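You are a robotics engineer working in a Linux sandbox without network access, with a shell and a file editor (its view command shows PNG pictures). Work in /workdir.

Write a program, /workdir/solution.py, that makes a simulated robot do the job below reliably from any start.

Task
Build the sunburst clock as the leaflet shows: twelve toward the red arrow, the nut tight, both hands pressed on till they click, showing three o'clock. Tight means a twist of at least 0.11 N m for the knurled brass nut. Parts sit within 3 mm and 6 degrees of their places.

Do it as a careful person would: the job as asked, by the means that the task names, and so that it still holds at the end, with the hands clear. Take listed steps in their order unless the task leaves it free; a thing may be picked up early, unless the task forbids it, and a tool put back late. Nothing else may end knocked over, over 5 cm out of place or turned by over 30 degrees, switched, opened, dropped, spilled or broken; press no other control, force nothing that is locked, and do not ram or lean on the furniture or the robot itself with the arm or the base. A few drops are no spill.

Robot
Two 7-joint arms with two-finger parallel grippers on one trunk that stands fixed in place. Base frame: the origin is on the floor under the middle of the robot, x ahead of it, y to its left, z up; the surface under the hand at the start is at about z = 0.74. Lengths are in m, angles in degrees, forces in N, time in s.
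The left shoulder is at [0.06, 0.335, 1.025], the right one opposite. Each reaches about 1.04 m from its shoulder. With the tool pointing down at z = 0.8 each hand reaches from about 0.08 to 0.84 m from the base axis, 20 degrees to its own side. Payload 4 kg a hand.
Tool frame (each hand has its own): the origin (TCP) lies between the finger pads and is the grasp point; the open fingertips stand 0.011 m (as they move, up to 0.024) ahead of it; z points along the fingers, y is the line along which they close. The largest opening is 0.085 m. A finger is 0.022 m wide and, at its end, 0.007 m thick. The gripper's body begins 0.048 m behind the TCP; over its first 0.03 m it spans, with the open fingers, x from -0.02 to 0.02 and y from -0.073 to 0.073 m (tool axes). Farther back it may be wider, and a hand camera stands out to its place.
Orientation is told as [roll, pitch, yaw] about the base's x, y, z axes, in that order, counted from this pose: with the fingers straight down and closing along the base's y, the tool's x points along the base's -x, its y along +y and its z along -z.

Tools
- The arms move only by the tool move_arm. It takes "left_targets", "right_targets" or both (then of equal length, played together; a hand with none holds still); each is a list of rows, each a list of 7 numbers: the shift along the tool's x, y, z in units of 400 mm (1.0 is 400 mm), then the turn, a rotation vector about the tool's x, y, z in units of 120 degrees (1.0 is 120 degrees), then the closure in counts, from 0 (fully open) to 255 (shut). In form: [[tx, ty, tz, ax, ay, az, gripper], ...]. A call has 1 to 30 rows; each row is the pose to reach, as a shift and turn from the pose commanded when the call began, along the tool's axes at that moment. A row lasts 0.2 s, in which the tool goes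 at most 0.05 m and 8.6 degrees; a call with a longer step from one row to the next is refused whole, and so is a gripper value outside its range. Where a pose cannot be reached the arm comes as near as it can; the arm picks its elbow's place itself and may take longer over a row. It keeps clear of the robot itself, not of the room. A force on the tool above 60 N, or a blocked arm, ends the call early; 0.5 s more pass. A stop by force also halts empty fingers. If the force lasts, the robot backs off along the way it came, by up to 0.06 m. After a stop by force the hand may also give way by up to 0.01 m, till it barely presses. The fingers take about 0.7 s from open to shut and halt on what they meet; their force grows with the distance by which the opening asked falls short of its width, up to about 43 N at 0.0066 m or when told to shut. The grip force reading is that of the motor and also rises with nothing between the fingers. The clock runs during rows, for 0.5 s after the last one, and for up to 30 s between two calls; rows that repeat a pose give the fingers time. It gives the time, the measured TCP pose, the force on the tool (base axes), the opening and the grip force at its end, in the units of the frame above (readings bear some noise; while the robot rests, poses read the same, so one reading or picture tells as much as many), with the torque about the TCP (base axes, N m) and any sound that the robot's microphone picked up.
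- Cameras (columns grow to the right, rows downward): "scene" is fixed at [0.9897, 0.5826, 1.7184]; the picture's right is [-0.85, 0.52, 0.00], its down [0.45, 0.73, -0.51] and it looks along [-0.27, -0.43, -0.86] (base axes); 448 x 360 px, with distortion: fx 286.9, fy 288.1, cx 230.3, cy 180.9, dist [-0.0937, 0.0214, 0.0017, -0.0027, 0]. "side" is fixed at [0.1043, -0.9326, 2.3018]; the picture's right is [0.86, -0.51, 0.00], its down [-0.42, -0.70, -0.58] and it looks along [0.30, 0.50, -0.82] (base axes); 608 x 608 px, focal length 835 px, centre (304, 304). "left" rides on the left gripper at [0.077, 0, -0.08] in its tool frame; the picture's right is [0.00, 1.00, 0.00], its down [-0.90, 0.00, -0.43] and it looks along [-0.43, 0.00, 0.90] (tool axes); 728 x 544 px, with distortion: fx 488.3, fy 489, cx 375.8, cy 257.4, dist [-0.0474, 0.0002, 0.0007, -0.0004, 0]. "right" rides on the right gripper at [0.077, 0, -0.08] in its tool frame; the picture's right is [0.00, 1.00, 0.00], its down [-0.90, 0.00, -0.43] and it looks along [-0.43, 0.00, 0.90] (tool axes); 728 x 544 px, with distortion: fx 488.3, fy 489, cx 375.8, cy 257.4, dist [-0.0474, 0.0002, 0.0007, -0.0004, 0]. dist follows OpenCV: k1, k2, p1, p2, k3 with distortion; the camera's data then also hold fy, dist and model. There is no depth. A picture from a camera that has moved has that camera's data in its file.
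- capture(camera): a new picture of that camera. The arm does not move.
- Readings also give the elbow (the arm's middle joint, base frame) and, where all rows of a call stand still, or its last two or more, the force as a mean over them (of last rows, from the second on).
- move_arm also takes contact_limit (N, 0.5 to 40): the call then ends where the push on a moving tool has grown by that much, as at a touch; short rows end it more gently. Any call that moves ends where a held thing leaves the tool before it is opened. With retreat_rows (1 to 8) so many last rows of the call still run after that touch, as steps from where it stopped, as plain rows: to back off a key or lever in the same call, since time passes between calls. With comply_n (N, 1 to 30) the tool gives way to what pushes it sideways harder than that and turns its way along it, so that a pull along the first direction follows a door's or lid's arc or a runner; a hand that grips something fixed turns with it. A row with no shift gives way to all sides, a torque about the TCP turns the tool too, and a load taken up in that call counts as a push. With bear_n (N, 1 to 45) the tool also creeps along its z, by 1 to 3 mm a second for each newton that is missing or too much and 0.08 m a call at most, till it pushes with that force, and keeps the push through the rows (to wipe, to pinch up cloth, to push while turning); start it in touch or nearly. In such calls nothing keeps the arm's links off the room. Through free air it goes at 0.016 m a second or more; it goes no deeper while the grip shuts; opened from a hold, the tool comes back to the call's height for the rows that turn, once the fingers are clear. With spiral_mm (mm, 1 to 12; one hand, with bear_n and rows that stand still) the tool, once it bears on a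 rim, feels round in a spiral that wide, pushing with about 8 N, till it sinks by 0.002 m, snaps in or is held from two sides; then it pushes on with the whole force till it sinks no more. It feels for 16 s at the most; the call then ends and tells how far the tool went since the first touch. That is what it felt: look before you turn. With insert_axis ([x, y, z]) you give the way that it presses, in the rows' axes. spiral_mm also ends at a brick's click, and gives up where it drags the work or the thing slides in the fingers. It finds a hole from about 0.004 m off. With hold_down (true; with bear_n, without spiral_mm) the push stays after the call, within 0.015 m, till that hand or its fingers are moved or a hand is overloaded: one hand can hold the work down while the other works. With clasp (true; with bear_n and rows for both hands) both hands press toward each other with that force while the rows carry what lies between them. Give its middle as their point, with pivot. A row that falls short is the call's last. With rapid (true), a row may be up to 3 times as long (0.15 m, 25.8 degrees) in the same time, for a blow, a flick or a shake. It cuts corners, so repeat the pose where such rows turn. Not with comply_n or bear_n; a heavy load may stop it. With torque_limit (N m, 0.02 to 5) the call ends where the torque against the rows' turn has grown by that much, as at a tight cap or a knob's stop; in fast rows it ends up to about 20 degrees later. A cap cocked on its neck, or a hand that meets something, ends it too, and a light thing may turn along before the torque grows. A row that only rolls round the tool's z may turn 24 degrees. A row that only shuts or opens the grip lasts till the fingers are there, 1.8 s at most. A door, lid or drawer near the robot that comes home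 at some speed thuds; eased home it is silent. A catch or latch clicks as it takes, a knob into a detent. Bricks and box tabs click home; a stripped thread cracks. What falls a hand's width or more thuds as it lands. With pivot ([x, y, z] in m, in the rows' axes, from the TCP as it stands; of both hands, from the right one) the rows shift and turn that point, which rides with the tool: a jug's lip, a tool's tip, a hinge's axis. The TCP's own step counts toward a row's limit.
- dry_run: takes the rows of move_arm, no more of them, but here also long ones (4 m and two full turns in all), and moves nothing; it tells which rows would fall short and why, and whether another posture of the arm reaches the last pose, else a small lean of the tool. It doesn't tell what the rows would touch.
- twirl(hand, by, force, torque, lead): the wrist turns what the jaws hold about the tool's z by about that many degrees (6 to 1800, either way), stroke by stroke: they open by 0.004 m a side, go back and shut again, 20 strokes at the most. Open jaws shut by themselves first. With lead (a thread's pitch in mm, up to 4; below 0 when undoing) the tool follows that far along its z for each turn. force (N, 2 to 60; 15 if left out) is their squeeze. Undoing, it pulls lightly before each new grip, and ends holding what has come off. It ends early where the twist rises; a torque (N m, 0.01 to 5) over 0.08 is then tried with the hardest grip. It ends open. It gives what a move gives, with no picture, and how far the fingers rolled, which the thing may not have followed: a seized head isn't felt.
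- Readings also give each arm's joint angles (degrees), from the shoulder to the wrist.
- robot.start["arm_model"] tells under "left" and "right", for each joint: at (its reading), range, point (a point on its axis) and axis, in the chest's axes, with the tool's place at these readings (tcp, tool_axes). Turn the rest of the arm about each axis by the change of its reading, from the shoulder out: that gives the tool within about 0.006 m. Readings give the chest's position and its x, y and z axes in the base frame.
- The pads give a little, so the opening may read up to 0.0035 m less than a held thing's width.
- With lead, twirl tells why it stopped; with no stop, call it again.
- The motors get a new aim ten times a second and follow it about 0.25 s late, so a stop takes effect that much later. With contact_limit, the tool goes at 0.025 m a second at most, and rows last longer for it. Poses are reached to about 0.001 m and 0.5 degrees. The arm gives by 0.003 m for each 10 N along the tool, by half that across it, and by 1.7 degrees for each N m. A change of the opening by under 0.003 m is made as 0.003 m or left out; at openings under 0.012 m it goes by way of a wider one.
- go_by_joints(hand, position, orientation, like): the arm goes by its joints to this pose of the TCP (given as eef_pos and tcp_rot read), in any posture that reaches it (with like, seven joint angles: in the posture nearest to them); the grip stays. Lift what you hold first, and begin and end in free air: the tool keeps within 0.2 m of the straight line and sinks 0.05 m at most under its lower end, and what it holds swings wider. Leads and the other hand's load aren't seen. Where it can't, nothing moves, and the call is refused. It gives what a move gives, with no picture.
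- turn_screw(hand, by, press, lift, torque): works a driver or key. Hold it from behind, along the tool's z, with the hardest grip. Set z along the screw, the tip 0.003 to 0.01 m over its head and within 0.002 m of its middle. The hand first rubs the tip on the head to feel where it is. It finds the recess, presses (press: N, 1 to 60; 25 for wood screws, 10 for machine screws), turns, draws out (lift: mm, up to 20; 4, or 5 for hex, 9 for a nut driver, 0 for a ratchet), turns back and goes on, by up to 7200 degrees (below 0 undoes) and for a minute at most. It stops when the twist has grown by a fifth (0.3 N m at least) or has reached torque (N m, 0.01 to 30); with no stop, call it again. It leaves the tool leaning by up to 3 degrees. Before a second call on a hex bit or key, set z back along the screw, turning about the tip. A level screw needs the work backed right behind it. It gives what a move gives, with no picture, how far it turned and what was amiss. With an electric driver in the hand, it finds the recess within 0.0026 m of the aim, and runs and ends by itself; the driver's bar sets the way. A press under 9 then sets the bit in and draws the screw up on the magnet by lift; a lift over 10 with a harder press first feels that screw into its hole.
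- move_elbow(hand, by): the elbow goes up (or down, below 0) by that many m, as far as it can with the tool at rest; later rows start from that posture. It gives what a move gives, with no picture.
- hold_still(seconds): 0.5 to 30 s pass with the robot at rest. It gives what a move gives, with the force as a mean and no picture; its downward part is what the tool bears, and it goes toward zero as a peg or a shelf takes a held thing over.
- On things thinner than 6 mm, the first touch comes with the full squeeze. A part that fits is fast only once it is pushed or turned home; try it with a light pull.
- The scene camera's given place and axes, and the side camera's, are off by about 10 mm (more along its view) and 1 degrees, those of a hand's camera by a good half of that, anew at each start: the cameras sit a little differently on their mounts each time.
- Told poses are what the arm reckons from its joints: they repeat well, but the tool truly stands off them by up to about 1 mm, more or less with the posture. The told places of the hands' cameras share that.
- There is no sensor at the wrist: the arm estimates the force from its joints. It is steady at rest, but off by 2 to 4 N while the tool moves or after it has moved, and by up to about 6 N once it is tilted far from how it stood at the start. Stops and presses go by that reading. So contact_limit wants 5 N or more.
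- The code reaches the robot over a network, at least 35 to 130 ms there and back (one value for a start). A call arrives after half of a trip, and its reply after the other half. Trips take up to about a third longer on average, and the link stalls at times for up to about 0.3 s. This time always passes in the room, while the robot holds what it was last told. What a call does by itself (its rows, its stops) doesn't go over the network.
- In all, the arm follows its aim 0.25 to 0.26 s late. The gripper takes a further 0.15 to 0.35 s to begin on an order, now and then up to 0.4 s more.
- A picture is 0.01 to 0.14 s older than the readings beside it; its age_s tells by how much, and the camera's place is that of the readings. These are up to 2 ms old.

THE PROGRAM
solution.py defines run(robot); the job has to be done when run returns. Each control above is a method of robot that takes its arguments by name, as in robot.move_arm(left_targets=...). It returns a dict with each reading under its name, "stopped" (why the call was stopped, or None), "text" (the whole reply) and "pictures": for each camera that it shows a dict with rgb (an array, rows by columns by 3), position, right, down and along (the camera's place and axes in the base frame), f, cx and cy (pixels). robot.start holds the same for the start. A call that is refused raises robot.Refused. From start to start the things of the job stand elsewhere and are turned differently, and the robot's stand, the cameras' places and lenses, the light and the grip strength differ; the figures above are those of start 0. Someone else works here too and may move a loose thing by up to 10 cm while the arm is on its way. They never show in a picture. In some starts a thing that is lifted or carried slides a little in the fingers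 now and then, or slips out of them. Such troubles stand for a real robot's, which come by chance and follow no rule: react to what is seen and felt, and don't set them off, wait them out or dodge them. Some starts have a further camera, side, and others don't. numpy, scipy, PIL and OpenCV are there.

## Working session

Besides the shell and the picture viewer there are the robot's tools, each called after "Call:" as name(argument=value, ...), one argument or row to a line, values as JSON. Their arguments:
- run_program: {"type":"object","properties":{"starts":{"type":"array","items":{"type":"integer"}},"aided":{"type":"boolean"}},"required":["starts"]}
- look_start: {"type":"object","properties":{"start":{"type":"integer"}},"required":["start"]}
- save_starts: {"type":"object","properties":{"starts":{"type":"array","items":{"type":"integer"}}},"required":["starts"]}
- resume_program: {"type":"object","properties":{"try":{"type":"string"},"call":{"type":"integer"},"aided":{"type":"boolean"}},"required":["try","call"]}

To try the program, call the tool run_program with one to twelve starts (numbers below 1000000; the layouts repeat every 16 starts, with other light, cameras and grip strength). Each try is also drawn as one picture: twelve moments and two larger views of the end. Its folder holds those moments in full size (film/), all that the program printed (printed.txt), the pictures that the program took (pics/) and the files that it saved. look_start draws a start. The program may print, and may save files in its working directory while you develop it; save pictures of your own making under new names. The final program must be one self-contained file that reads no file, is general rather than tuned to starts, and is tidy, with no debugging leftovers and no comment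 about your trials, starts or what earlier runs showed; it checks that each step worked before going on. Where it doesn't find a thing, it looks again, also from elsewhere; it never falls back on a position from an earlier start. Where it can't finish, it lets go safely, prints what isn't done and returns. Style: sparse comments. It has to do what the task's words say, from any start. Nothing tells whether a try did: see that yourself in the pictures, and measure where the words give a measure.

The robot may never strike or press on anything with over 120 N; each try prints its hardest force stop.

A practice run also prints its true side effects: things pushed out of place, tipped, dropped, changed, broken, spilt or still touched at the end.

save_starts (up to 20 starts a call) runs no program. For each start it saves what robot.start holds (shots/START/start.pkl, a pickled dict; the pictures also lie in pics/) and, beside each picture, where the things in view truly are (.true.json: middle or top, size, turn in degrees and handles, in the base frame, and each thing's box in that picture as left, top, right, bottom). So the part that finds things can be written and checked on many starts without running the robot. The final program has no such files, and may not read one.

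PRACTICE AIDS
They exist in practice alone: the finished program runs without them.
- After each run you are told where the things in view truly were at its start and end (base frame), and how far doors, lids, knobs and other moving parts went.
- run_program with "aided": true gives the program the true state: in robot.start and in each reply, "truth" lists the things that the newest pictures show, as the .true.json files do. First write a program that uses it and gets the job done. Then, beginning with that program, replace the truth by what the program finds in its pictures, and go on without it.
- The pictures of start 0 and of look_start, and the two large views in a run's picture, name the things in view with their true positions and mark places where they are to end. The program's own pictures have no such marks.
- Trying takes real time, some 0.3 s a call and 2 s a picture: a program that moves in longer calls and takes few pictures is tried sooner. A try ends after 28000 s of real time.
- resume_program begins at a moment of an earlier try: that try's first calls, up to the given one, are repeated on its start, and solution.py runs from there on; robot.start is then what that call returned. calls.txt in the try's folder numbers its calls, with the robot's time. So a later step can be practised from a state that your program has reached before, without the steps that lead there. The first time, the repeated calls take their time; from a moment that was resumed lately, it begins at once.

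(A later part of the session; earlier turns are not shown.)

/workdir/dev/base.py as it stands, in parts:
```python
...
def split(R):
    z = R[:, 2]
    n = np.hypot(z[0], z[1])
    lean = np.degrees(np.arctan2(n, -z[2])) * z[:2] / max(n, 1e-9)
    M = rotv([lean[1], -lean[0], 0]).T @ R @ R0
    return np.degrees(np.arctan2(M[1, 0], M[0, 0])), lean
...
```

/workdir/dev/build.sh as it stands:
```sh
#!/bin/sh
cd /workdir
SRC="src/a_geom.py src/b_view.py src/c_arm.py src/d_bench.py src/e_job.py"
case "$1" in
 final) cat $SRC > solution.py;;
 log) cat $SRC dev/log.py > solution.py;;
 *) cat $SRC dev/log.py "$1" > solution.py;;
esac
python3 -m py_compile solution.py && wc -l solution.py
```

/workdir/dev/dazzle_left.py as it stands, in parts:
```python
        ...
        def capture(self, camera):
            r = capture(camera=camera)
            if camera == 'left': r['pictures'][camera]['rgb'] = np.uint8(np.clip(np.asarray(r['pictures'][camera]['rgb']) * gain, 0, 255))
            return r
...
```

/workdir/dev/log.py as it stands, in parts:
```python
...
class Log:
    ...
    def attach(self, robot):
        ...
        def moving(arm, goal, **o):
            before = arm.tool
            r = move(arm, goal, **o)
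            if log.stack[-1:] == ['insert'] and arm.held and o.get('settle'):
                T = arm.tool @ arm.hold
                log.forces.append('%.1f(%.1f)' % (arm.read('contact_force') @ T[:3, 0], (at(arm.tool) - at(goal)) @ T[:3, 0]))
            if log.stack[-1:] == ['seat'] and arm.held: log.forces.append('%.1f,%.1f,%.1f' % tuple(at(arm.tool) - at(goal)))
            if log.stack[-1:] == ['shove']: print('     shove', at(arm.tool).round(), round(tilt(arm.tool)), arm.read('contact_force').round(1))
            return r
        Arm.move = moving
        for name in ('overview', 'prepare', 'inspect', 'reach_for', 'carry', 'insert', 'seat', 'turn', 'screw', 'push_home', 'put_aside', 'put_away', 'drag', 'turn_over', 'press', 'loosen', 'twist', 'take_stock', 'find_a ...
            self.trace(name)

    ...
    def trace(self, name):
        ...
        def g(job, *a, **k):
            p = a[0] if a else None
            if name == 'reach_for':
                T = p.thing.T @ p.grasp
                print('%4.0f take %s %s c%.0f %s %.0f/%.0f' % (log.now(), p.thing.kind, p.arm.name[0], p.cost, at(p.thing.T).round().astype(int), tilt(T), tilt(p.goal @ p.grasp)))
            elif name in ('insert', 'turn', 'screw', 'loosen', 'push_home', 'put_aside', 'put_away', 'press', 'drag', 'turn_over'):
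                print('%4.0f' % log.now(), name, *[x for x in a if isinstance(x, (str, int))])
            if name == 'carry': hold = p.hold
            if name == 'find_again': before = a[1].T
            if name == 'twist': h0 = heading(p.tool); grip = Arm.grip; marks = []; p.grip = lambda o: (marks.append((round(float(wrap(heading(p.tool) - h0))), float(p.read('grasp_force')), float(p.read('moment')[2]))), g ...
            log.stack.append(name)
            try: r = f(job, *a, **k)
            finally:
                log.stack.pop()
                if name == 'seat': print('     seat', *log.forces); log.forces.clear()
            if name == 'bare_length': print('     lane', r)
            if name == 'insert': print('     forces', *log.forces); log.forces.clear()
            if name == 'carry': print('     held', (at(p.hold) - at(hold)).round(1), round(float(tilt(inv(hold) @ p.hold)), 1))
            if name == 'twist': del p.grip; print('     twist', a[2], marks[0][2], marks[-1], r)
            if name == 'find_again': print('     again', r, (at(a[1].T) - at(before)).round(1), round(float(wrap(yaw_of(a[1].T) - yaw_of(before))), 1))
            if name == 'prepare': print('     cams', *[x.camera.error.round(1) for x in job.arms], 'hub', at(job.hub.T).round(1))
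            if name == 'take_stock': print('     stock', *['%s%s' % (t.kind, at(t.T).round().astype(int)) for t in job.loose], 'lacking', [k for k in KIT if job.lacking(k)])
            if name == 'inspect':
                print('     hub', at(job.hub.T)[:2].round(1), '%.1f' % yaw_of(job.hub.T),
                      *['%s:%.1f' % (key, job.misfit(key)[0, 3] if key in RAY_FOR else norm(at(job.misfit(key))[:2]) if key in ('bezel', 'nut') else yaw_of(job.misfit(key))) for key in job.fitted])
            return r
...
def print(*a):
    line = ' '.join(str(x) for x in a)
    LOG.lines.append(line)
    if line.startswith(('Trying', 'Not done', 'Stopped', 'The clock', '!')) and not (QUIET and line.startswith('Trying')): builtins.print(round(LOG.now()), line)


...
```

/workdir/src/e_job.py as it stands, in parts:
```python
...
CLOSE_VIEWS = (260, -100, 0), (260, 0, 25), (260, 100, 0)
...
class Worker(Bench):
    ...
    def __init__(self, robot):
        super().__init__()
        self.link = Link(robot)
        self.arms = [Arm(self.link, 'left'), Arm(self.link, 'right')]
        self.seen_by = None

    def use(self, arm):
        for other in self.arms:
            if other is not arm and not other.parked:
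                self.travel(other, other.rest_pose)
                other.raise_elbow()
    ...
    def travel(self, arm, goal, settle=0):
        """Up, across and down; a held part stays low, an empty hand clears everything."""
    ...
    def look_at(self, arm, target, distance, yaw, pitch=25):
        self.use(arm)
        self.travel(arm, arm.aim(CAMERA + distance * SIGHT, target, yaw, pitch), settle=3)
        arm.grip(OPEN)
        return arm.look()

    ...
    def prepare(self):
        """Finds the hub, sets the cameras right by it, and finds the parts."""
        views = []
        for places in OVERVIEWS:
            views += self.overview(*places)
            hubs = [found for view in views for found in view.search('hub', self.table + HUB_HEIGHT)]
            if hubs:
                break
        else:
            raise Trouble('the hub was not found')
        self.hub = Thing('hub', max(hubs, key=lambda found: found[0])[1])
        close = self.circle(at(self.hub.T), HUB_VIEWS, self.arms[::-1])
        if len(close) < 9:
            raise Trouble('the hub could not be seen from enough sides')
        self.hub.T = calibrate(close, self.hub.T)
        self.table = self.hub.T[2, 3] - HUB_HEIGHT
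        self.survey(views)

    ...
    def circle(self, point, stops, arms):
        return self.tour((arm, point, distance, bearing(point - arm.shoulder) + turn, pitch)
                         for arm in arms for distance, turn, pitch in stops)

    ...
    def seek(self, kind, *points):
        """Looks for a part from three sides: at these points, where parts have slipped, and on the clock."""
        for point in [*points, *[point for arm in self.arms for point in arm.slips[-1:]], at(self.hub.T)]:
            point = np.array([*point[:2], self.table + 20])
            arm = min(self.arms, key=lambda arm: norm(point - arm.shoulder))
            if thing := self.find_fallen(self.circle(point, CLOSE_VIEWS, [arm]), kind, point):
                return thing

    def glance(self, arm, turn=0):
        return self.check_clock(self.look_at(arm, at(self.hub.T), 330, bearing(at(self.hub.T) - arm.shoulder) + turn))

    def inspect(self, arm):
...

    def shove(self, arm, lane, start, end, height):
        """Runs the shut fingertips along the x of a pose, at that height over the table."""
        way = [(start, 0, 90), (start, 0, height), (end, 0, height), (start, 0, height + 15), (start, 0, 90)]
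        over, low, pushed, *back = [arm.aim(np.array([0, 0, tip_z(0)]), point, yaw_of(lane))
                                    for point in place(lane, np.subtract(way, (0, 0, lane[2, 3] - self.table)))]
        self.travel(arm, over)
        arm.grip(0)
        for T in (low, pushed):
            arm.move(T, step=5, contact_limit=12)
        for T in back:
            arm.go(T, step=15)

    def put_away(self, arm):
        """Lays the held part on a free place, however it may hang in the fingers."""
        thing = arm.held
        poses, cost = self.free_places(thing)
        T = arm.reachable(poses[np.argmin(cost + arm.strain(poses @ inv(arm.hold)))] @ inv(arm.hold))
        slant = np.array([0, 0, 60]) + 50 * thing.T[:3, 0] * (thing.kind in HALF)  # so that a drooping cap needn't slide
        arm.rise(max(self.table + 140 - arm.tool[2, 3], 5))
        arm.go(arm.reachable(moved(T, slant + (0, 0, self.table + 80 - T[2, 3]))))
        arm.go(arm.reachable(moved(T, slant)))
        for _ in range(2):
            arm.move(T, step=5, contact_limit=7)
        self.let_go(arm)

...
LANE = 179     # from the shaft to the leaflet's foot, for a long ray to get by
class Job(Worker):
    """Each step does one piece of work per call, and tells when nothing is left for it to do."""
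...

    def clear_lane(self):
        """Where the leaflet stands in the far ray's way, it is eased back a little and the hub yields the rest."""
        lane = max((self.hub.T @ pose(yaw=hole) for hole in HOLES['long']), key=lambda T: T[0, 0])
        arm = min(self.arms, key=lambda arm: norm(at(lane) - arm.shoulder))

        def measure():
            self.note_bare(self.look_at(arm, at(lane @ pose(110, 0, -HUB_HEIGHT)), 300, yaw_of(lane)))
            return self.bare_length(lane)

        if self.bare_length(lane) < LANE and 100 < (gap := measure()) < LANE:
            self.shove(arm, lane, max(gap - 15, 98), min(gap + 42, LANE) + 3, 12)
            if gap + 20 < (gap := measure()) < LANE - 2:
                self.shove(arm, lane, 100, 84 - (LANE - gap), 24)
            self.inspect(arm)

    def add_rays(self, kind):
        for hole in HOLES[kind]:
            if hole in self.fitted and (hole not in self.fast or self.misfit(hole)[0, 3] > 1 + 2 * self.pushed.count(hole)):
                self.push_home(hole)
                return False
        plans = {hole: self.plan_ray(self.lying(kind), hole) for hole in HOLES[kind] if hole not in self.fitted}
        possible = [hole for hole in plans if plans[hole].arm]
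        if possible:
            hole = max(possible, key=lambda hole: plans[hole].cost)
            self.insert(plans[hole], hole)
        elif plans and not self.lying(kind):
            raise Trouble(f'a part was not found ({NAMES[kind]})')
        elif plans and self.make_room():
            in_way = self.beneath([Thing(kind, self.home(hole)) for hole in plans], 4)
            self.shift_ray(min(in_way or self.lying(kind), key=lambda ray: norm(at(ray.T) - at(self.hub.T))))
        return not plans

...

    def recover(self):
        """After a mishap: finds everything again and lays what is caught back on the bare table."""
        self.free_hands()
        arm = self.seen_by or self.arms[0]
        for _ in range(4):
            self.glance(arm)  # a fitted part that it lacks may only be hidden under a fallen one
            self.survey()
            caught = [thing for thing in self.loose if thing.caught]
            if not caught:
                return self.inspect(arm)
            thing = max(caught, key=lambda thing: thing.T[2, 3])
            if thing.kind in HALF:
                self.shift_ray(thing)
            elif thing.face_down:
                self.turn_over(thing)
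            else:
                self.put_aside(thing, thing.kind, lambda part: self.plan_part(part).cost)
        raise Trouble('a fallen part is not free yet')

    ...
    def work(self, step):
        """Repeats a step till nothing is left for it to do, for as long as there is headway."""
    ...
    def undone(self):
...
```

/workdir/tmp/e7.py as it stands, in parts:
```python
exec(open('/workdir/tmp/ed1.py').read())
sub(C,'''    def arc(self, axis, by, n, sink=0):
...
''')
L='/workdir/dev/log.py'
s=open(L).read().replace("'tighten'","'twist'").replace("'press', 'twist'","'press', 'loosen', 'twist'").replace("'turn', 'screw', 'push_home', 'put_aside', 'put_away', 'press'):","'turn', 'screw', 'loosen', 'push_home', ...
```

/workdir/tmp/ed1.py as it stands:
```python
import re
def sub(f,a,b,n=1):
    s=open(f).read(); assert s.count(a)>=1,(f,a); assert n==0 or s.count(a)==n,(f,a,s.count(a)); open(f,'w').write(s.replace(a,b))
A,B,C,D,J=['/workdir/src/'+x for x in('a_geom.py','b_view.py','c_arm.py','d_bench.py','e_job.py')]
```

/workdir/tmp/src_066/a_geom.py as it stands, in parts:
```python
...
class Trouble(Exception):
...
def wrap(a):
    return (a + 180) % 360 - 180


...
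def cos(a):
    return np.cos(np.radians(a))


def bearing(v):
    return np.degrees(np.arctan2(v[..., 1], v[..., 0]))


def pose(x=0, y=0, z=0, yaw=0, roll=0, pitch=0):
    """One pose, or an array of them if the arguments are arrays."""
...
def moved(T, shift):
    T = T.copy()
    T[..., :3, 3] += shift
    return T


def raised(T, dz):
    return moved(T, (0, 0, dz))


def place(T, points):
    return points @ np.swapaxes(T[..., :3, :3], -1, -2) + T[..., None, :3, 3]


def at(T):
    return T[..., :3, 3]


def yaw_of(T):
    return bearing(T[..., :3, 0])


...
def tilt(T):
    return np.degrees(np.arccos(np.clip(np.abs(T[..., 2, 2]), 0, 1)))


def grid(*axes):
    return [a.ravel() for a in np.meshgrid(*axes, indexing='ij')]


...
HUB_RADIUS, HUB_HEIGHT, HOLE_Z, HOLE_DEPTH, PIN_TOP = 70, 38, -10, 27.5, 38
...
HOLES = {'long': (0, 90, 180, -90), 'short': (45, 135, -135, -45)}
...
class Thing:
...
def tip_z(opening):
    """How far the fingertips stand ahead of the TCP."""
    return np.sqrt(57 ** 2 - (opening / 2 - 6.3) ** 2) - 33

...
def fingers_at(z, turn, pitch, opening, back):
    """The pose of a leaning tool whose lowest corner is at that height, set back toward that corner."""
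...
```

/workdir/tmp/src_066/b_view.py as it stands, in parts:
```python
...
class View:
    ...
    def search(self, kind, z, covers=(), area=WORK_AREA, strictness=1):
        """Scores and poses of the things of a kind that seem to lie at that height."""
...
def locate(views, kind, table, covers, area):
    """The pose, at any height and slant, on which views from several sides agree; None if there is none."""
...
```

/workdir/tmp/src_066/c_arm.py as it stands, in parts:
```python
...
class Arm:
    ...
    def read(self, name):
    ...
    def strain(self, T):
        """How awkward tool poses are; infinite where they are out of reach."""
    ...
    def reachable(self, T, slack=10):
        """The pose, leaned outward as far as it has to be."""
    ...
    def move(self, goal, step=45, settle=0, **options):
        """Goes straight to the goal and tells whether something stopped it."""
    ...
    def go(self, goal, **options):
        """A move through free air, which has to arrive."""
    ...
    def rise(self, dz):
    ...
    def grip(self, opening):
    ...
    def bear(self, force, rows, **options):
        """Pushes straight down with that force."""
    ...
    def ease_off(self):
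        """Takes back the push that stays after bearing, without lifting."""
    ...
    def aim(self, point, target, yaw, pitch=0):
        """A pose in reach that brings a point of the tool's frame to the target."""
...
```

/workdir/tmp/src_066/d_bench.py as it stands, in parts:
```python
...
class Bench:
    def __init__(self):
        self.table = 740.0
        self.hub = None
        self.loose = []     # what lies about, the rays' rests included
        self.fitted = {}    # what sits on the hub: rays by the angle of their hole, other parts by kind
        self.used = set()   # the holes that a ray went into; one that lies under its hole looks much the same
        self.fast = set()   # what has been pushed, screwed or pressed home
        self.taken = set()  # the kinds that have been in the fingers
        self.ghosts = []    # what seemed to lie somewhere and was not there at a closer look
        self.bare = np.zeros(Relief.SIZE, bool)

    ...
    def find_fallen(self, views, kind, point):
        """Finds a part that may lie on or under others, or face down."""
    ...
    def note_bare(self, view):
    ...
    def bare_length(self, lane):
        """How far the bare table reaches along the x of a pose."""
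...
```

```bash
cd /workdir; for r in 044_start165 048_start165 041_start149 050_start213 057_start1013 049_start1005 044_start167 041_start151; do echo "== $r"; grep -E "lane|shove|  hub " runs/$r/log.txt | grep -v "shot" | head -15 | cut -c1-75 | tr -s ' ' | tr '\n' ';'; echo; done; python3 - <<'E'
import cv2,numpy as np,glob
P=[glob.glob('/workdir/runs/066_start50007/pics/%s_*.png'%n)[0] for n in ('007','168','016','176')]
ims=[cv2.imread(p) for p in P]
c=[ims[0][190:420,560:728],ims[1][190:420,560:728],ims[2][170:400,70:300],ims[3][170:400,70:300]]
cv2.imwrite('/workdir/tmp/c.png',cv2.resize(np.hstack(c),None,fx=2,fy=2,interpolation=cv2.INTER_CUBIC))
E
```

```text
== 044_start165
 lane 135; lane 135; shove [854. 52. 864.] 28 [ 0. 0.2 -0.2]; shove [855. 55. 852.] 28 [ 1.1 0.8 -1.2]; shove [854. 54. 774.] 26 [-0.4 0.9 0.9]; shove [910. 55. 770.] 39 [-0.5 0.6 1.1]; shove [854. 53. 789.] 26 [-0.8 -1. -0.1]; shove [855. 55. 850.] 28 [-0.3 0.6 -1.3]; lane 182; hub [746.6 49.8] 0.0; hub [746.3 49.8] 0.2 0:-1.7; hub [746.1 50.5] 0.0 0:-1.8 -90:-1.8; hub [747.3 50.3] -0.0 0:-1.8 -90:-1.9 180:-3.0; hub [746.4 49.3] -1.1 0:-1.5 -90:-1.7 180:-2.9 90:-3.6; hub [746.6 49.1] -1.1 0:-1.7 -90:-1.8 180:-2.9 90:-3.7;
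== 048_start165
 lane 135; lane 135; shove [854. 52. 866.] 28 [-0.3 -2. 0.9]; shove [854. 54. 852.] 28 [-0.1 -0.4 -1.3]; shove [854. 54. 776.] 26 [0.5 0.8 0.4]; shove [910. 54. 772.] 38 [-2. -1. 0.8]; shove [855. 54. 789.] 26 [-1. 0.4 -0.1]; shove [852. 53. 852.] 28 [ 0.9 0.4 -0.3]; lane 181; hub [745.6 50. ] 0.1; hub [744.6 49.9] 0.1 0:-2.1; hub [744.7 50.6] 0.1 0:-2.2 -90:-1.8; hub [746.4 50.6] 0.2 0:-2.3 -90:-1.9 180:-2.6; hub [746.1 49.1] 0.1 0:-2.2 -90:-1.8 180:-2.5 90:-3.5; hub [744.9 48.9] -0.1 0:-2.3 -90:-2.1 180:-2.9 90:-4.1;
== 041_start149
 lane 133; lane 133; shove [852. 51. 866.] 27 [-0.4 2.6 0.1]; shove [852. 51. 852.] 27 [-0.7 2.2 0.9]; shove [853. 51. 774.] 26 [-0.9 1.4 1.2]; shove [909. 51. 773.] 38 [-2.2 1.8 1.8]; shove [853. 51. 789.] 26 [-1.4 1.9 -0.1]; shove [852. 51. 851.] 27 [-1.9 2.4 0.1]; lane 177; hub [744.2 51. ] 0.2; hub [743.4 50.9] 0.3 0:-2.0; hub [744. 51.7] -0.2 0:-2.0 -90:-1.7; hub [744.9 51.5] -0.3 0:-2.1 -90:-1.7 180:-2.6; hub [744.3 50.2] 0.2 0:-2.1 -90:-1.7 180:-2.6 90:-3.3; hub [743.6 50.2] 0.3 0:-2.0 -90:-1.7 180:-2.4 90:-3.1 45:-1.3;
== 050_start213
 hub [745. 49.3] 0.1; lane 135; lane 135; shove [853. 54. 866.] 28 [ 0.5 1.3 -0.2]; shove [854. 53. 853.] 28 [0. 0.3 0.5]; shove [855. 53. 774.] 26 [1.4 1.3 0.5]; shove [911. 55. 772.] 39 [-0.7 1.2 1.9]; shove [855. 52. 789.] 27 [1. 0.4 0.2]; shove [855. 54. 852.] 28 [ 1. 0.7 -0.3]; lane 135; hub [745.1 49.1] 0.1; hub [744.1 49.1] 0.1 0:-2.0; hub [744.3 49.8] 0.3 0:-2.4 -90:-2.0; hub [746.1 49.5] 0.2 0:-2.2 -90:-2.1 180:-2.7; hub [745.7 48.2] 0.1 0:-2.2 -90:-2.0 180:-2.8 90:-3.4;
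== 057_start1013
 lane 134; lane 134; shove [853. 50. 866.] 28 [-0.4 -0.7 -0.1]; shove [854. 51. 852.] 28 [-0.9 0.9 1.8]; shove [854. 50. 774.] 26 [-1.2 0.2 0.7]; shove [909. 51. 771.] 39 [-0.6 1.1 1.7]; shove [853. 50. 789.] 27 [0.4 0.2 1.4]; shove [853. 50. 851.] 28 [-0.6 0.7 0.8]; lane 181; hub [745. 48.6] -0.4; hub [745.2 48.7] -0.3; hub [744.7 48.4] -0.4 0:-2.2; hub [744.8 49.2] -0.7 0:-2.4 -90:-1.9; hub [746.2 49.1] -0.3 0:-2.4 -90:-1.8 180:-2.7; hub [745.9 47.9] -0.6 0:-2.4 -90:-1.8 180:-2.7 90:-3.6;
== 049_start1005
 lane 200; hub [695. 49.] -0.8; hub [694.5 48.6] -1.1 0:-2.0; hub [694.4 48.7] -1.1 0:-2.1; hub [695.7 48.8] -1.4 0:-2.3 180:-3.0; hub [695.6 48.8] -1.4 0:-2.4 180:-2.9; hub [695.5 49.2] -1.7 0:-2.3 180:-2.7 -90:-1.4; hub [695.2 49.1] -2.3 0:-2.3 180:-2.9 -90:-1.8 90:-3.2; hub [695.1 48.9] -1.7 0:-2.4 180:-2.8 -90:-1.6 90:-3.2; hub [694.7 48.8] -1.8 0:-2.4 180:-3.0 -90:-1.9 90:-3.1 -45:-1.7; hub [695. 48.5] -1.3 0:-2.4 180:-2.8 -90:-1.8 90:-3.1 -45:-1.8 135:-; hub [695.2 48.7] -1.9 0:-2.3 180:-2.9 -90:-1.7 90:-3.1 -45:-1.8 135:-; hub [695.2 49.1] -2.3 0:-2.3 180:-2.9 -90:-1.7 90:-3.1 -45:-1.7 135:-; hub [695. 48.8] -2.4 0:-2.2 180:-2.8 -90:-1.7 90:-2.9 -45:-1.7 135:-; hub [695.2 48.7] -2.8 0:-2.5 180:-2.6 -90:-2.0 90:-3.0 -45:-2.0 135:-;
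== 044_start167
 lane 158; lane 158; shove [829. 53. 864.] 23 [ 0. 0.2 -0.4]; shove [830. 52. 852.] 23 [-1.2 -1. 0.8]; shove [830. 51. 773.] 22 [-0.3 0.1 2.5]; shove [866. 52. 773.] 29 [-2. 0.4 0.7]; shove [830. 51. 788.] 22 [0.6 2.1 0.4]; shove [829. 52. 851.] 23 [ 0.5 -0.4 0.8]; lane 184; hub [693.9 49.2] 0.1; hub [693.5 49.4] 0.1 0:-2.2; hub [694.6 49.1] 0.5 0:-2.3 180:-2.6; hub [694.4 50.2] 0.3 0:-2.4 180:-2.6 -90:-1.7; hub [694.5 48.7] 0.2 0:-2.3 180:-2.6 -90:-1.8 90:-3.8; hub [695.2 49. ] 0.0 0:-2.2 180:-2.7 -90:-1.6 90:-3.7;
== 041_start151
 lane 158; lane 158; shove [829. 54. 866.] 23 [1.2 0. 0.1]; shove [830. 54. 852.] 23 [1. 0.2 1.2]; shove [830. 53. 774.] 21 [1.8 1.1 1.7]; shove [866. 55. 775.] 29 [ 0.2 -0.2 0.9]; shove [829. 54. 790.] 21 [0.2 1.4 1.3]; shove [830. 54. 852.] 23 [ 0.8 2.1 -0.5]; lane 185; hub [695.3 49.8] 0.0; hub [694.6 49.7] -0.4 0:-2.2; hub [696. 49.5] -0.0 0:-2.2 180:-2.9; hub [695.6 50.4] 0.1 0:-2.0 180:-2.8 -90:-1.7; hub [695.6 48.9] 0.1 0:-2.1 180:-2.9 -90:-1.7 90:-3.9; hub [695.7 48.9] -0.0 0:-2.2 180:-2.9 -90:-1.6 90:-3.9 45:-1.5;
```

View /workdir/tmp/c.png

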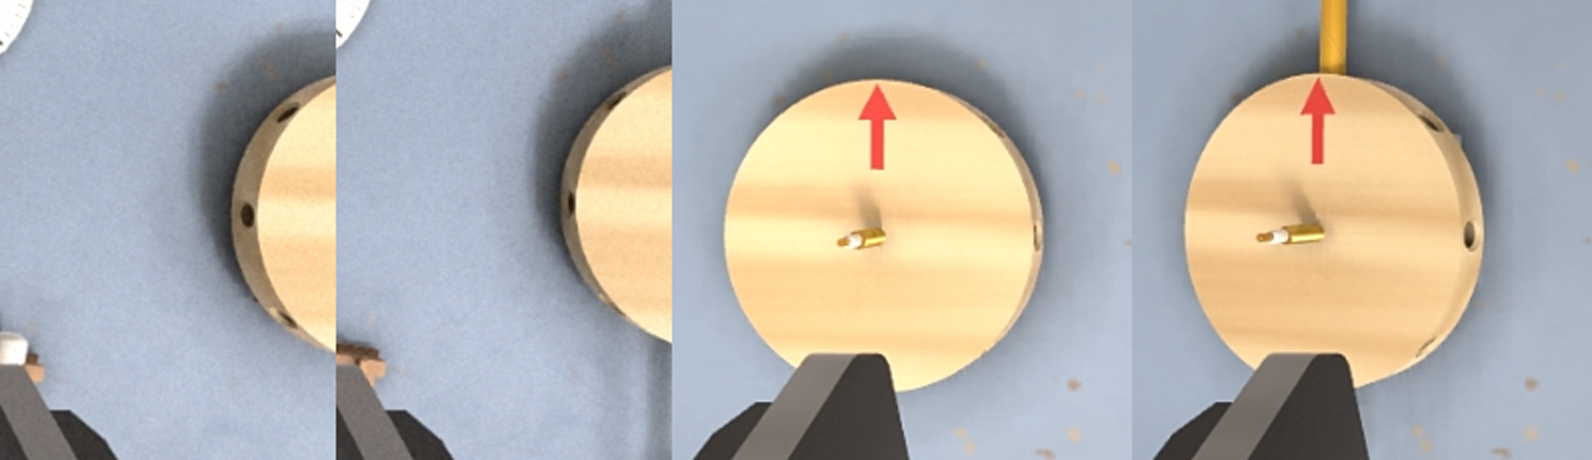

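```bash
cd /workdir; cat > dev/tip.py <<'E'


def experiment(robot):
    job = Job(robot); arm = job.arms[0]
    arm.camera.error = np.array([4.56, -2.68, -2.86, 0.34, 0.32, -0.01]); job.arms[1].parked = True
    home = pose(695.6, 49.9, 778.1); job.hub = Thing('hub', home.copy())
    def tell(tag):
        tr = robot.capture(camera='left')['truth'] + robot.capture(camera='scene')['truth']
        seen = {}
        for t in tr:
            c = np.array(t['centre']) * 1000
            if 'hub' in t['name'] or ('long gold' in t['name'] and norm(c - at(home)) < 120): seen[tuple(c.round())] = (*c.round().astype(int).tolist(), t['yaw'], t['tilt'])
        builtins.print(tag, at(arm.tool).round(1), 'F', arm.read('contact_force'), 'o %.1f' % arm.opening, *seen.values())
    tell('start')
    job.glance(arm); off = at(job.hub.T) - at(home); builtins.print('seen', off.round(1), yaw_of(job.hub.T))
    a = bearing(off) + 90; a = bearing(at(home) - arm.shoulder) + wrap(2 * (a - bearing(at(home) - arm.shoulder))) / 2
    T = home @ fingers_at(16, a, 0, 8, 0)
    job.travel(arm, arm.reachable(raised(T, 50))); arm.grip(60)
    arm.move(T, step=5, contact_limit=8); tell('down')
    for o in (40, 30, 20, 13, 0):
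        arm.grip(o); tell('grip %d' % o)
    arm.grip(30); tell('open'); arm.rise(40)
    job.glance(arm); builtins.print('seen', (at(job.hub.T) - at(home)).round(1), yaw_of(job.hub.T))
E
dev/build.sh dev/tip.py
```

```text
1883 solution.py
```

Call:
resume_program(
  try="066_start50007",
  call=139,
  aided=true,
)

```text
start 50007: the program ran to its end; ended at 257 s after 32 calls; force stops 0; side effects: none; picture: runs/069_start50007/film.png
truly, at the start (base frame, m): long gold ray middle [0.607, 0.392, 0.758], turned -99.0 degrees; long gold ray middle [0.598, 0.341, 0.758], turned -99.0 degrees; long gold ray middle [0.59, 0.289, 0.758], turned -99.0 degrees; long gold ray middle [0.582, 0.238, 0.758], turned -99.0 degrees; short brown ray middle [0.594, -0.172, 0.758], turned -92.0 degrees; short brown ray middle [0.592, -0.224, 0.758], turned -92.0 degrees; short brown ray middle [0.59, -0.276, 0.758], turned -92.0 degrees; short brown ray middle [0.588, -0.328, 0.758], turned -92.0 degrees; clock dial middle [0.815, 0.267, 0.747], turned 46.0 degrees; plaited bezel middle [0.76, -0.41, 0.746], turned -132.0 degrees; knurled brass nut middle [0.748, 0.478, 0.744], turned 168.0 degrees; short red hand middle [0.662, -0.173, 0.744], turned -99.0 degrees; long black hand middle [0.781, -0.094, 0.744], turned 63.0 degrees; ray rest middle [0.592, 0.315, 0.749], turned -99.0 degrees; ray rest middle [0.589, -0.25, 0.749], turned -92.0 degrees; clock hub middle [0.695, 0.05, 0.778], turned -90.0 degrees
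truly, at the end (base frame, m): long gold ray middle [0.606, 0.392, 0.757], turned -99.0 degrees; long gold ray middle [0.645, 0.504, 0.747], turned -99.0 degrees; long gold ray middle [0.597, 0.049, 0.771], turned 88.0 degrees; long gold ray middle [0.794, 0.052, 0.771], turned -86.0 degrees; short brown ray middle [0.594, -0.172, 0.758], turned -92.0 degrees; short brown ray middle [0.592, -0.224, 0.758], turned -92.0 degrees; short brown ray middle [0.59, -0.276, 0.758], turned -92.0 degrees; short brown ray middle [0.588, -0.328, 0.758], turned -92.0 degrees; clock dial middle [0.815, 0.267, 0.747], turned 46.0 degrees; plaited bezel middle [0.76, -0.41, 0.746], turned -132.0 degrees; knurled brass nut middle [0.748, 0.478, 0.744], turned 168.0 degrees; short red hand middle [0.662, -0.173, 0.744], turned -99.0 degrees; long black hand middle [0.781, -0.094, 0.744], turned 63.0 degrees; clock hub middle [0.695, 0.052, 0.784], turned -89.0 degrees; ray rest middle [0.59, 0.315, 0.749], turned -99.0 degrees; leaflet middle [0.973, -0.072, 0.873], turned -92.0 degrees
start [ 662.3   64.4 1001.4] F [ 0.2 -0.6  0.3] o 85.1 (597, 54, 770, 88.0, 94) (794, 54, 771, -88.0, 93) (696, 56, 783, -90.0, 13)
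seen [-0.8  2.5 -0. ] 3.3534316792379775
down [695.6  50.2 818.3] F [-1.4 -0.9  0.8] o 60.4 (597, 54, 770, 88.0, 94) (794, 54, 771, -88.0, 93) (696, 56, 783, -90.0, 13)
grip 40 [695.5  50.3 818.1] F [-1.5 -1.2  0.9] o 40.3 (597, 54, 770, 88.0, 94) (794, 54, 771, -88.0, 93) (696, 56, 783, -90.0, 13)
grip 30 [695.5  50.3 818. ] F [-1.6 -1.2  0.9] o 30.4 (597, 54, 770, 88.0, 94) (794, 54, 771, -88.0, 93) (696, 56, 783, -90.0, 13)
grip 20 [695.4  50.6 818. ] F [-0.7  0.1  0.2] o 20.5 (597, 52, 772, 88.0, 94) (794, 53, 773, -88.0, 93) (696, 54, 785, -90.0, 10)
grip 13 [695.3  50.7 818.3] F [-0.9  0.   0.5] o 12.9 (597, 50, 773, 88.0, 94) (795, 50, 774, -88.0, 93) (696, 51, 786, -90.0, 8)
grip 0 [694.7  47.7 820.5] F [-2.5 -1.5  2.7] o 7.2 (597, 49, 778, 88.0, 93) (795, 48, 776, -88.0, 93) (696, 48, 790, -90.0, 2)
open [694.7  47.8 820.5] F [ 0.2 -0.4  0.6] o 30.0 (597, 49, 771, 88.0, 94) (794, 52, 771, -86.0, 93) (695, 52, 784, -89.0, 14)
seen [-0.9 -0.9 -0. ] 4.417484304899731
```

```bash
cd /workdir; python3 - <<'E'
s=open('dev/tip.py').read()
a=s.index("    job.glance(arm); off")
s=s[:a]+'''    import time; t0 = time.process_time()
    V = job.circle(at(home), CLOSE_VIEWS, [arm])
    H = locate(V, 'hub', 740, (), [(c - 100, c + 100) for c in at(home)[:2]])
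    builtins.print('located', at(H).round(1), tilt(H), bearing(H[:3, 2]), time.process_time() - t0)
    a = bearing(H[:3, 2]) + 90; a = bearing(at(home) - arm.shoulder) + wrap(2 * (a - bearing(at(home) - arm.shoulder))) / 2
    T = home @ fingers_at(16, a, 0, 8, 0)
    job.travel(arm, arm.reachable(raised(T, 50))); arm.grip(60)
    arm.move(T, step=5, contact_limit=8); tell('down')
    arm.grip(0); tell('grip')
    arm.move(raised(T, 8), step=4, settle=1); tell('up')
    arm.bear(9, 3, spiral_mm=6); tell('spiral'); builtins.print([l for l in job.link.reply['text'].split('\\n') if 'touch' in l or 'stopped' in l])
    arm.ease_off(); arm.grip(30); tell('open'); arm.rise(40)
    V = job.circle(at(home), CLOSE_VIEWS, [arm])
    H = locate(V, 'hub', 740, (), [(c - 100, c + 100) for c in at(home)[:2]])
    builtins.print('located', at(H).round(1), tilt(H), bearing(H[:3, 2]))
'''
open('dev/tip.py','w').write(s)
E
dev/build.sh dev/tip.py
```

```text
1889 solution.py
```

Call:
resume_program(
  try="066_start50007",
  call=139,
  aided=true,
)

```text
start 50007: the program ran to its end; ended at 287 s after 34 calls; force stops 0; side effects: none; picture: runs/070_start50007/film.png
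truly, at the start (base frame, m): long gold ray middle [0.607, 0.392, 0.758], turned -99.0 degrees; long gold ray middle [0.598, 0.341, 0.758], turned -99.0 degrees; long gold ray middle [0.59, 0.289, 0.758], turned -99.0 degrees; long gold ray middle [0.582, 0.238, 0.758], turned -99.0 degrees; short brown ray middle [0.594, -0.172, 0.758], turned -92.0 degrees; short brown ray middle [0.592, -0.224, 0.758], turned -92.0 degrees; short brown ray middle [0.59, -0.276, 0.758], turned -92.0 degrees; short brown ray middle [0.588, -0.328, 0.758], turned -92.0 degrees; clock dial middle [0.815, 0.267, 0.747], turned 46.0 degrees; plaited bezel middle [0.76, -0.41, 0.746], turned -132.0 degrees; knurled brass nut middle [0.748, 0.478, 0.744], turned 168.0 degrees; short red hand middle [0.662, -0.173, 0.744], turned -99.0 degrees; long black hand middle [0.781, -0.094, 0.744], turned 63.0 degrees; ray rest middle [0.592, 0.315, 0.749], turned -99.0 degrees; ray rest middle [0.589, -0.25, 0.749], turned -92.0 degrees; clock hub middle [0.695, 0.05, 0.778], turned -90.0 degrees
truly, at the end (base frame, m): long gold ray middle [0.606, 0.392, 0.757], turned -99.0 degrees; long gold ray middle [0.645, 0.504, 0.747], turned -99.0 degrees; long gold ray middle [0.596, 0.051, 0.765], turned 89.0 degrees; long gold ray middle [0.794, 0.051, 0.766], turned -88.0 degrees; short brown ray middle [0.594, -0.172, 0.758], turned -92.0 degrees; short brown ray middle [0.592, -0.224, 0.758], turned -92.0 degrees; short brown ray middle [0.59, -0.276, 0.758], turned -92.0 degrees; short brown ray middle [0.588, -0.328, 0.758], turned -92.0 degrees; clock dial middle [0.815, 0.267, 0.747], turned 46.0 degrees; plaited bezel middle [0.76, -0.41, 0.746], turned -132.0 degrees; knurled brass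 nut middle [0.748, 0.478, 0.744], turned 168.0 degrees; short red hand middle [0.662, -0.173, 0.744], turned -99.0 degrees; long black hand middle [0.781, -0.094, 0.744], turned 63.0 degrees; clock hub middle [0.695, 0.05, 0.778], turned -90.0 degrees; ray rest middle [0.59, 0.315, 0.749], turned -99.0 degrees; leaflet middle [0.973, -0.072, 0.873], turned -92.0 degrees
start [ 662.3   64.4 1001.4] F [ 0.2 -0.6  0.3] o 85.1 (597, 54, 770, 88.0, 94) (794, 54, 771, -88.0, 93) (696, 56, 783, -90.0, 13)
located [695.6  55.4 783.9] 12.599002880414044 90.6924681974512 3.8161953840000002
down [695.3  49.4 817.8] F [-1.2  0.2  1. ] o 60.4 (597, 54, 770, 88.0, 94) (794, 54, 771, -88.0, 93) (696, 56, 783, -90.0, 13)
grip [695.4  46.7 821.2] F [-2.1 -1.9  4.6] o 7.6 (597, 44, 776, 91.0, 94) (794, 48, 777, -87.0, 93) (695, 46, 789, -89.0, 2)
up [694.8  51.5 822.2] F [-0.4 -3.3 -2.3] o 7.6 (596, 51, 777, 90.0, 94) (794, 52, 778, -88.0, 93) (695, 51, 790, -90.0, 1)
spiral [691.4  50.5 811.3] F [-1.6 -2.3  1.1] o 7.6 (595, 50, 761, 89.0, 97) (792, 52, 773, -89.0, 90) (693, 51, 779, -90.0, 3)
['the left tool went since the first touch: [-0.0042, 0.0001, 0.0009]', 'stopped in row 3 (left hand): it sank and bears again, or is held from two sides; the commanded pose is now the measured one']
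open [691.4  50.5 811.4] F [-0.6  0.5  0.9] o 29.6 (596, 51, 765, 89.0, 94) (794, 51, 766, -88.0, 93) (695, 50, 778, -90.0, 0)
located [694.8  51.  778.8] 0.3336860842601832 120.46056285866409
```

```bash
cd /workdir; cat > tmp/e.py <<'E'
exec(open('/workdir/tmp/ed1.py').read())
s=open(J).read()
a=s.index("    def clear_lane(self):"); b=s.index("    def add_rays(self, kind):")
s=s[:a]+'''    def clear_lane(self):
        """Where the leaflet stands in the far ray's way, it is eased back a little with the shut fingertips."""
        lane = max((self.hub.T @ pose(yaw=hole, z=-HUB_HEIGHT) for hole in HOLES['long']), key=lambda T: T[0, 0])
        arm = self.nearest(at(lane))

        def measure():
            self.note_bare(self.look_at(arm, at(lane @ pose(110)), 300, yaw_of(lane)))
            return self.bare_length(lane)

        if self.bare_length(lane) < LANE and 100 < (gap := measure()) < LANE:
            start, end = max(gap - 15, 98), min(gap + 42, LANE) + 3
            way = place(lane, np.array([(start, 0, 90), (start, 0, 12), (end, 0, 12), (start, 0, 27), (start, 0, 90)]))
            over, low, pushed, *back = [arm.aim(np.array([0, 0, tip_z(0)]), point, yaw_of(lane)) for point in way]
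            self.travel(arm, over)
            arm.grip(0)
            for T in (low, pushed):
                arm.move(T, step=5, contact_limit=12)
            for T in back:
                arm.go(T, step=15)
            measure()
            self.inspect(arm)

'''+s[b:]
a=s.index("    def shove(self"); b=s.index("    def put_away(self, arm):")
s=s[:a]+s[b:]
open(J,'w').write(s)
sub(J,"""        self.seen_by = None

    def use(self, arm):""","""        self.seen_by = None

    def nearest(self, point):
        return min(self.arms, key=lambda arm: norm(point - arm.shoulder))

    def use(self, arm):""")
sub(J,"""            arm = min(self.arms, key=lambda arm: norm(point - arm.shoulder))
            if thing := self.find_fallen(self.circle(point, CLOSE_VIEWS, [arm]), kind, point):""",
"""            if thing := self.find_fallen(self.circle(point, CLOSE_VIEWS, [self.nearest(point)]), kind, point):""")
sub(J,"""        self.table = self.hub.T[2, 3] - HUB_HEIGHT
""","""        self.cradle = at(self.hub.T)
        self.table = self.cradle[2] - HUB_HEIGHT
""")
sub(D,"""        self.hub = None
""","""        self.hub = None
        self.cradle = None  # where the hub stood at first
""")
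sub(J,"""    def recover(self):""",'''    def right_hub(self):
        """A hub that was tipped stays on its cradle's edge; the pads set its shaft upright and feel it back in."""
        arm, area = self.nearest(self.cradle), [(c - 100, c + 100) for c in self.cradle[:2]]
        for _ in range(4):
            hub = locate(self.circle(self.cradle, CLOSE_VIEWS, [arm]), 'hub', self.table, (), area)
            if hub is None or tilt(hub) < 6:
                return
            turn, pitch = grid(range(0, 360, 15), range(0, 26, 5))
            poses = moved(fingers_at(16, turn, pitch, 8, 0), self.cradle)
            T = poses[np.argmin(arm.strain(poses) + 20 * np.abs(cos(turn - bearing(hub[:3, 2]))))]
            self.travel(arm, arm.reachable(raised(T, 50)))
            arm.grip(60)
            arm.move(T, step=5, contact_limit=8)
            arm.grip(0)
            arm.move(raised(T, 8), step=4, settle=1)
            arm.bear(9, 3, spiral_mm=4)
            arm.ease_off()
            arm.grip(30)
            arm.rise(40)
        raise Trouble('the hub is not back in its cradle')

    def recover(self):''')
sub(J,"""            if not caught:
                return self.inspect(arm)
""","""            if not caught:
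                if 'dial' not in self.fitted:
                    self.right_hub()
                return self.inspect(arm)
""")
sub('/workdir/dev/log.py',", 'shove', 'bare_length')",", 'right_hub', 'bare_length')")
sub('/workdir/dev/log.py',"'drag', 'turn_over'):\n                print","'drag', 'turn_over', 'right_hub'):\n                print")
sub('/workdir/dev/log.py',"log.stack[-1:] == ['insert'] and arm.held and o.get('settle')","log.stack[-1:] == ['insert'] and arm.held and o.get('settle') and o.get('step') < 5")
E
python3 tmp/e.py
cat > dev/tip.py <<'E'


def experiment(robot):
    job = Job(robot)
    job.arms[0].camera.error = np.array([4.56, -2.68, -2.86, 0.34, 0.32, -0.01]); job.arms[1].camera.error = np.array([0.86, 4.28, 7.4, 0.09, 0.5, -0.66])
    job.arms[1].parked = True
    home = pose(695.6, 49.9, 778.1); job.hub = Thing('hub', home.copy()); job.cradle = at(home)
    job.used = {0, 180}; job.fast = {0, 180}; job.taken = {'long'}
    for h in (0, 180): job.fitted[h] = Thing('long', job.home(h))
    job.recover()
    job.work(lambda: job.add_rays('long'))
    print('!', job.undone())
E
dev/build.sh dev/tip.py
```

```text
1894 solution.py
```

Call:
resume_program(
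  try="066_start50007",
  call=139,
  aided=true,
)

```text
start 50007: the program ran to its end; ended at 400 s after 93 calls; force stops 0; side effects: none; picture: runs/071_start50007/film.png
truly, at the start (base frame, m): long gold ray middle [0.607, 0.392, 0.758], turned -99.0 degrees; long gold ray middle [0.598, 0.341, 0.758], turned -99.0 degrees; long gold ray middle [0.59, 0.289, 0.758], turned -99.0 degrees; long gold ray middle [0.582, 0.238, 0.758], turned -99.0 degrees; short brown ray middle [0.594, -0.172, 0.758], turned -92.0 degrees; short brown ray middle [0.592, -0.224, 0.758], turned -92.0 degrees; short brown ray middle [0.59, -0.276, 0.758], turned -92.0 degrees; short brown ray middle [0.588, -0.328, 0.758], turned -92.0 degrees; clock dial middle [0.815, 0.267, 0.747], turned 46.0 degrees; plaited bezel middle [0.76, -0.41, 0.746], turned -132.0 degrees; knurled brass nut middle [0.748, 0.478, 0.744], turned 168.0 degrees; short red hand middle [0.662, -0.173, 0.744], turned -99.0 degrees; long black hand middle [0.781, -0.094, 0.744], turned 63.0 degrees; ray rest middle [0.592, 0.315, 0.749], turned -99.0 degrees; ray rest middle [0.589, -0.25, 0.749], turned -92.0 degrees; clock hub middle [0.695, 0.05, 0.778], turned -90.0 degrees
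truly, at the end (base frame, m): long gold ray middle [0.695, -0.05, 0.766], turned -179.0 degrees; long gold ray middle [0.696, 0.148, 0.764], turned -2.0 degrees; long gold ray middle [0.595, 0.049, 0.765], turned 90.0 degrees; long gold ray middle [0.793, 0.05, 0.766], turned -88.0 degrees; short brown ray middle [0.594, -0.172, 0.758], turned -92.0 degrees; short brown ray middle [0.592, -0.224, 0.758], turned -92.0 degrees; short brown ray middle [0.59, -0.276, 0.758], turned -92.0 degrees; short brown ray middle [0.588, -0.328, 0.758], turned -92.0 degrees; clock dial middle [0.815, 0.267, 0.747], turned 46.0 degrees; plaited bezel middle [0.76, -0.41, 0.746], turned -132.0 degrees; knurled brass nut middle [0.748, 0.478, 0.744], turned 168.0 degrees; short red hand middle [0.662, -0.173, 0.744], turned -99.0 degrees; long black hand middle [0.781, -0.094, 0.744], turned 63.0 degrees; clock hub middle [0.694, 0.049, 0.778], turned -90.0 degrees; ray rest middle [0.589, 0.315, 0.749], turned -99.0 degrees; leaflet middle [0.973, -0.072, 0.873], turned -92.0 degrees
399 ! ['short brown rays: not in place', 'dial: not in place', 'bezel: not in place', 'nut: not in place', 'short red hand: not in place', 'long black hand: not in place']
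```

```bash
cd /workdir; grep -v "shot" runs/071_start50007/log.txt | cut -c1-200
```

```text
     stock long rest[589 315 740] short rest[ 589 -254  740] dial[814 267 740] bezel[ 758 -412  740] long[604 392 758] long[643 504 747] short[ 592 -176  758] short[ 591 -228  758] short[ 589 -280  75
 251 right_hub
      297 stopped in row 3 (left hand): it sank and bears again, or is held from two sides; the commanded pose is now th ['the left tool went since the first touch: [-0.0044, 0.0001, 0.0013]']
     hub [693.5  50.4] -0.2 0:-2.4 180:-2.6
 320 insert -90
 320 take long l c20 [604 392 758] 5/11
     again True [ 0.2 -0.   0. ] -0.0
     held [-1.2  0.   0. ] 0.0
     hub [693.8  50. ] -1.2 0:-2.3 180:-2.6 -90:-1.1
     forces -0.1(0.0) 4.7(4.0) -0.4(0.1) 3.2(0.4) 3.0(1.3)
 359 insert 90
 359 take long l c21 [643 504 747] 0/0
     again False [0. 0. 0.] 0.0
     again True [0.3 0.6 0. ] -0.2
     held [-0.1  0.   0. ] 0.0
     hub [693.3  49.1] -0.2 0:-2.4 180:-2.7 -90:-1.4 90:-3.4
     forces 0.4(0.6) -0.7(-0.4) 0.3(0.0)
! ['short brown rays: not in place', 'dial: not in place', 'bezel: not in place', 'nut: not in place', 'short red hand: not in place', 'long black hand: not in place']
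peak MB 178
```

```bash
cd /workdir; cp -r src tmp/src_071; cat > tmp/h18.py <<'E'
import glob,re,numpy as np
fin=[]
for p in sorted(glob.glob('/workdir/runs/0[3456]*/log.txt')):
    L=[l.rstrip() for l in open(p) if 'shot' not in l]; snaps=0; lasthub=''
    for i,l in enumerate(L):
        if 'snap' in l: snaps+=1
        if l.strip().startswith('hub '): lasthub=l
        m=re.search(r'turn (red|black)',l)
        if m and snaps>=(1 if m[1]=='red' else 2):
            nxt=next((x for x in L[i:] if x.strip().startswith('hub ')),'')
            print(p.split('/')[3],l.strip(),lasthub[-40:],'->',nxt[-40:],[x[-40:] for x in L[i:i+6] if 'heard' in x])
    if L and any('clock is built' in l for l in L):
        m=re.search(r'dial:(\S+).*red:(\S+).*black:(\S+)',lasthub)
        if m: fin.append([float(x) for x in m.groups()])
fin=np.array(fin); print(len(fin),fin.mean(0),fin.std(0),np.sort(np.abs(fin),0)[-5:].T)
E
python3 tmp/h18.py
```

```text
048_start1048 905 turn black 1.8 bezel:0.9 nut:0.0 red:0.5 black:-5.8 -> :1.8 bezel:0.9 nut:0.0 red:0.5 black:0.4 ["      915 None ['heard: pop']", "      916 None ['heard: snap']"]
35 [ 0.28857143  0.18285714 -0.07714286] [1.53283517 0.80799071 1.21469237] [[1.8 2.1 4.  4.  5.1]
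 [1.2 1.4 1.5 1.7 2.3]
 [1.9 2.1 2.1 2.2 2.5]]
```

```bash
cd /workdir; for p in runs/0[3456]*/log.txt; do if grep -q "clock is built" $p; then v=$(grep -o "dial:[-0-9.]*" $p | tail -1 | cut -d: -f2 | tr -d -); if awk "BEGIN{exit !($v>3)}"; then echo $p; grep -E "dial:|screw|loosen|turn dial" $p | sed -E 's/ +hub (\[[^]]*\] [-0-9.]+).*(dial:[-0-9.]*).*/\1 \2/' | tr '\n' ';'; echo; fi; fi; done
```

```text
runs/034_start146/log.txt
[695.5  49.7] 1.5 dial:0.1;[696.   48.9] 1.2 dial:0.2;[696.8  49.9] 1.2 dial:0.4;[695.7  49.9] 1.5 dial:0.4;[695.5  50. ] 1.2 dial:0.5; 542 screw;[695.1  50.7] 1.3 dial:1.0;[695.6  50.5] 1.0 dial:1.0;[695.8  50.3] 1.0 dial:1.0;[695.2  50.7] 1.3 dial:0.8;[695.3  50.5] 1.1 dial:0.9;[696.2  49.8] 0.8 dial:0.8;[695.8  50.7] 0.8 dial:0.8;[695.1  51.1] 1.1 dial:0.8;[695.1  50.8] 1.0 dial:4.0;
runs/041_start156/log.txt
[696.4  49.8] 0.2 dial:1.2;[695.6  49.9] 0.3 dial:1.3;[695.8  49.9] 0.2 dial:0.4;[696.5  50.1] 0.1 dial:0.3;[696.1  50. ] 0.0 dial:0.4; 594 screw;[695.7  50.3] -0.3 dial:0.4;[696.  50.] -0.3 dial:0.5;[696.1  49.9] -0.4 dial:0.4;[696.4  49.9] -0.3 dial:0.4;[696.3  50.4] -0.3 dial:4.0;
runs/063_start323/log.txt
[ 6.962e+02 -2.000e-01] -0.0 dial:0.2;[6.962e+02 2.000e-01] -0.3 dial:0.2;[6.967e+02 4.000e-01] -0.4 dial:0.3;[6.964e+02 2.000e-01] -0.0 dial:0.2;[6.962e+02 3.000e-01] -0.1 dial:0.3; 544 screw;[ 6.958e+02 -1.000e-01] 0.3 dial:0.2;[6.962e+02 1.000e-01] 0.0 dial:0.4;[6.955e+02 3.000e-01] 0.0 dial:0.3;[6.962e+02 3.000e-01] -0.1 dial:0.3;[696.2   1.1] -0.3 dial:0.3;[696.3   1.1] -0.0 dial:0.3;[6.963e+02 6.000e-01] 0.0 dial:-5.1;
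```

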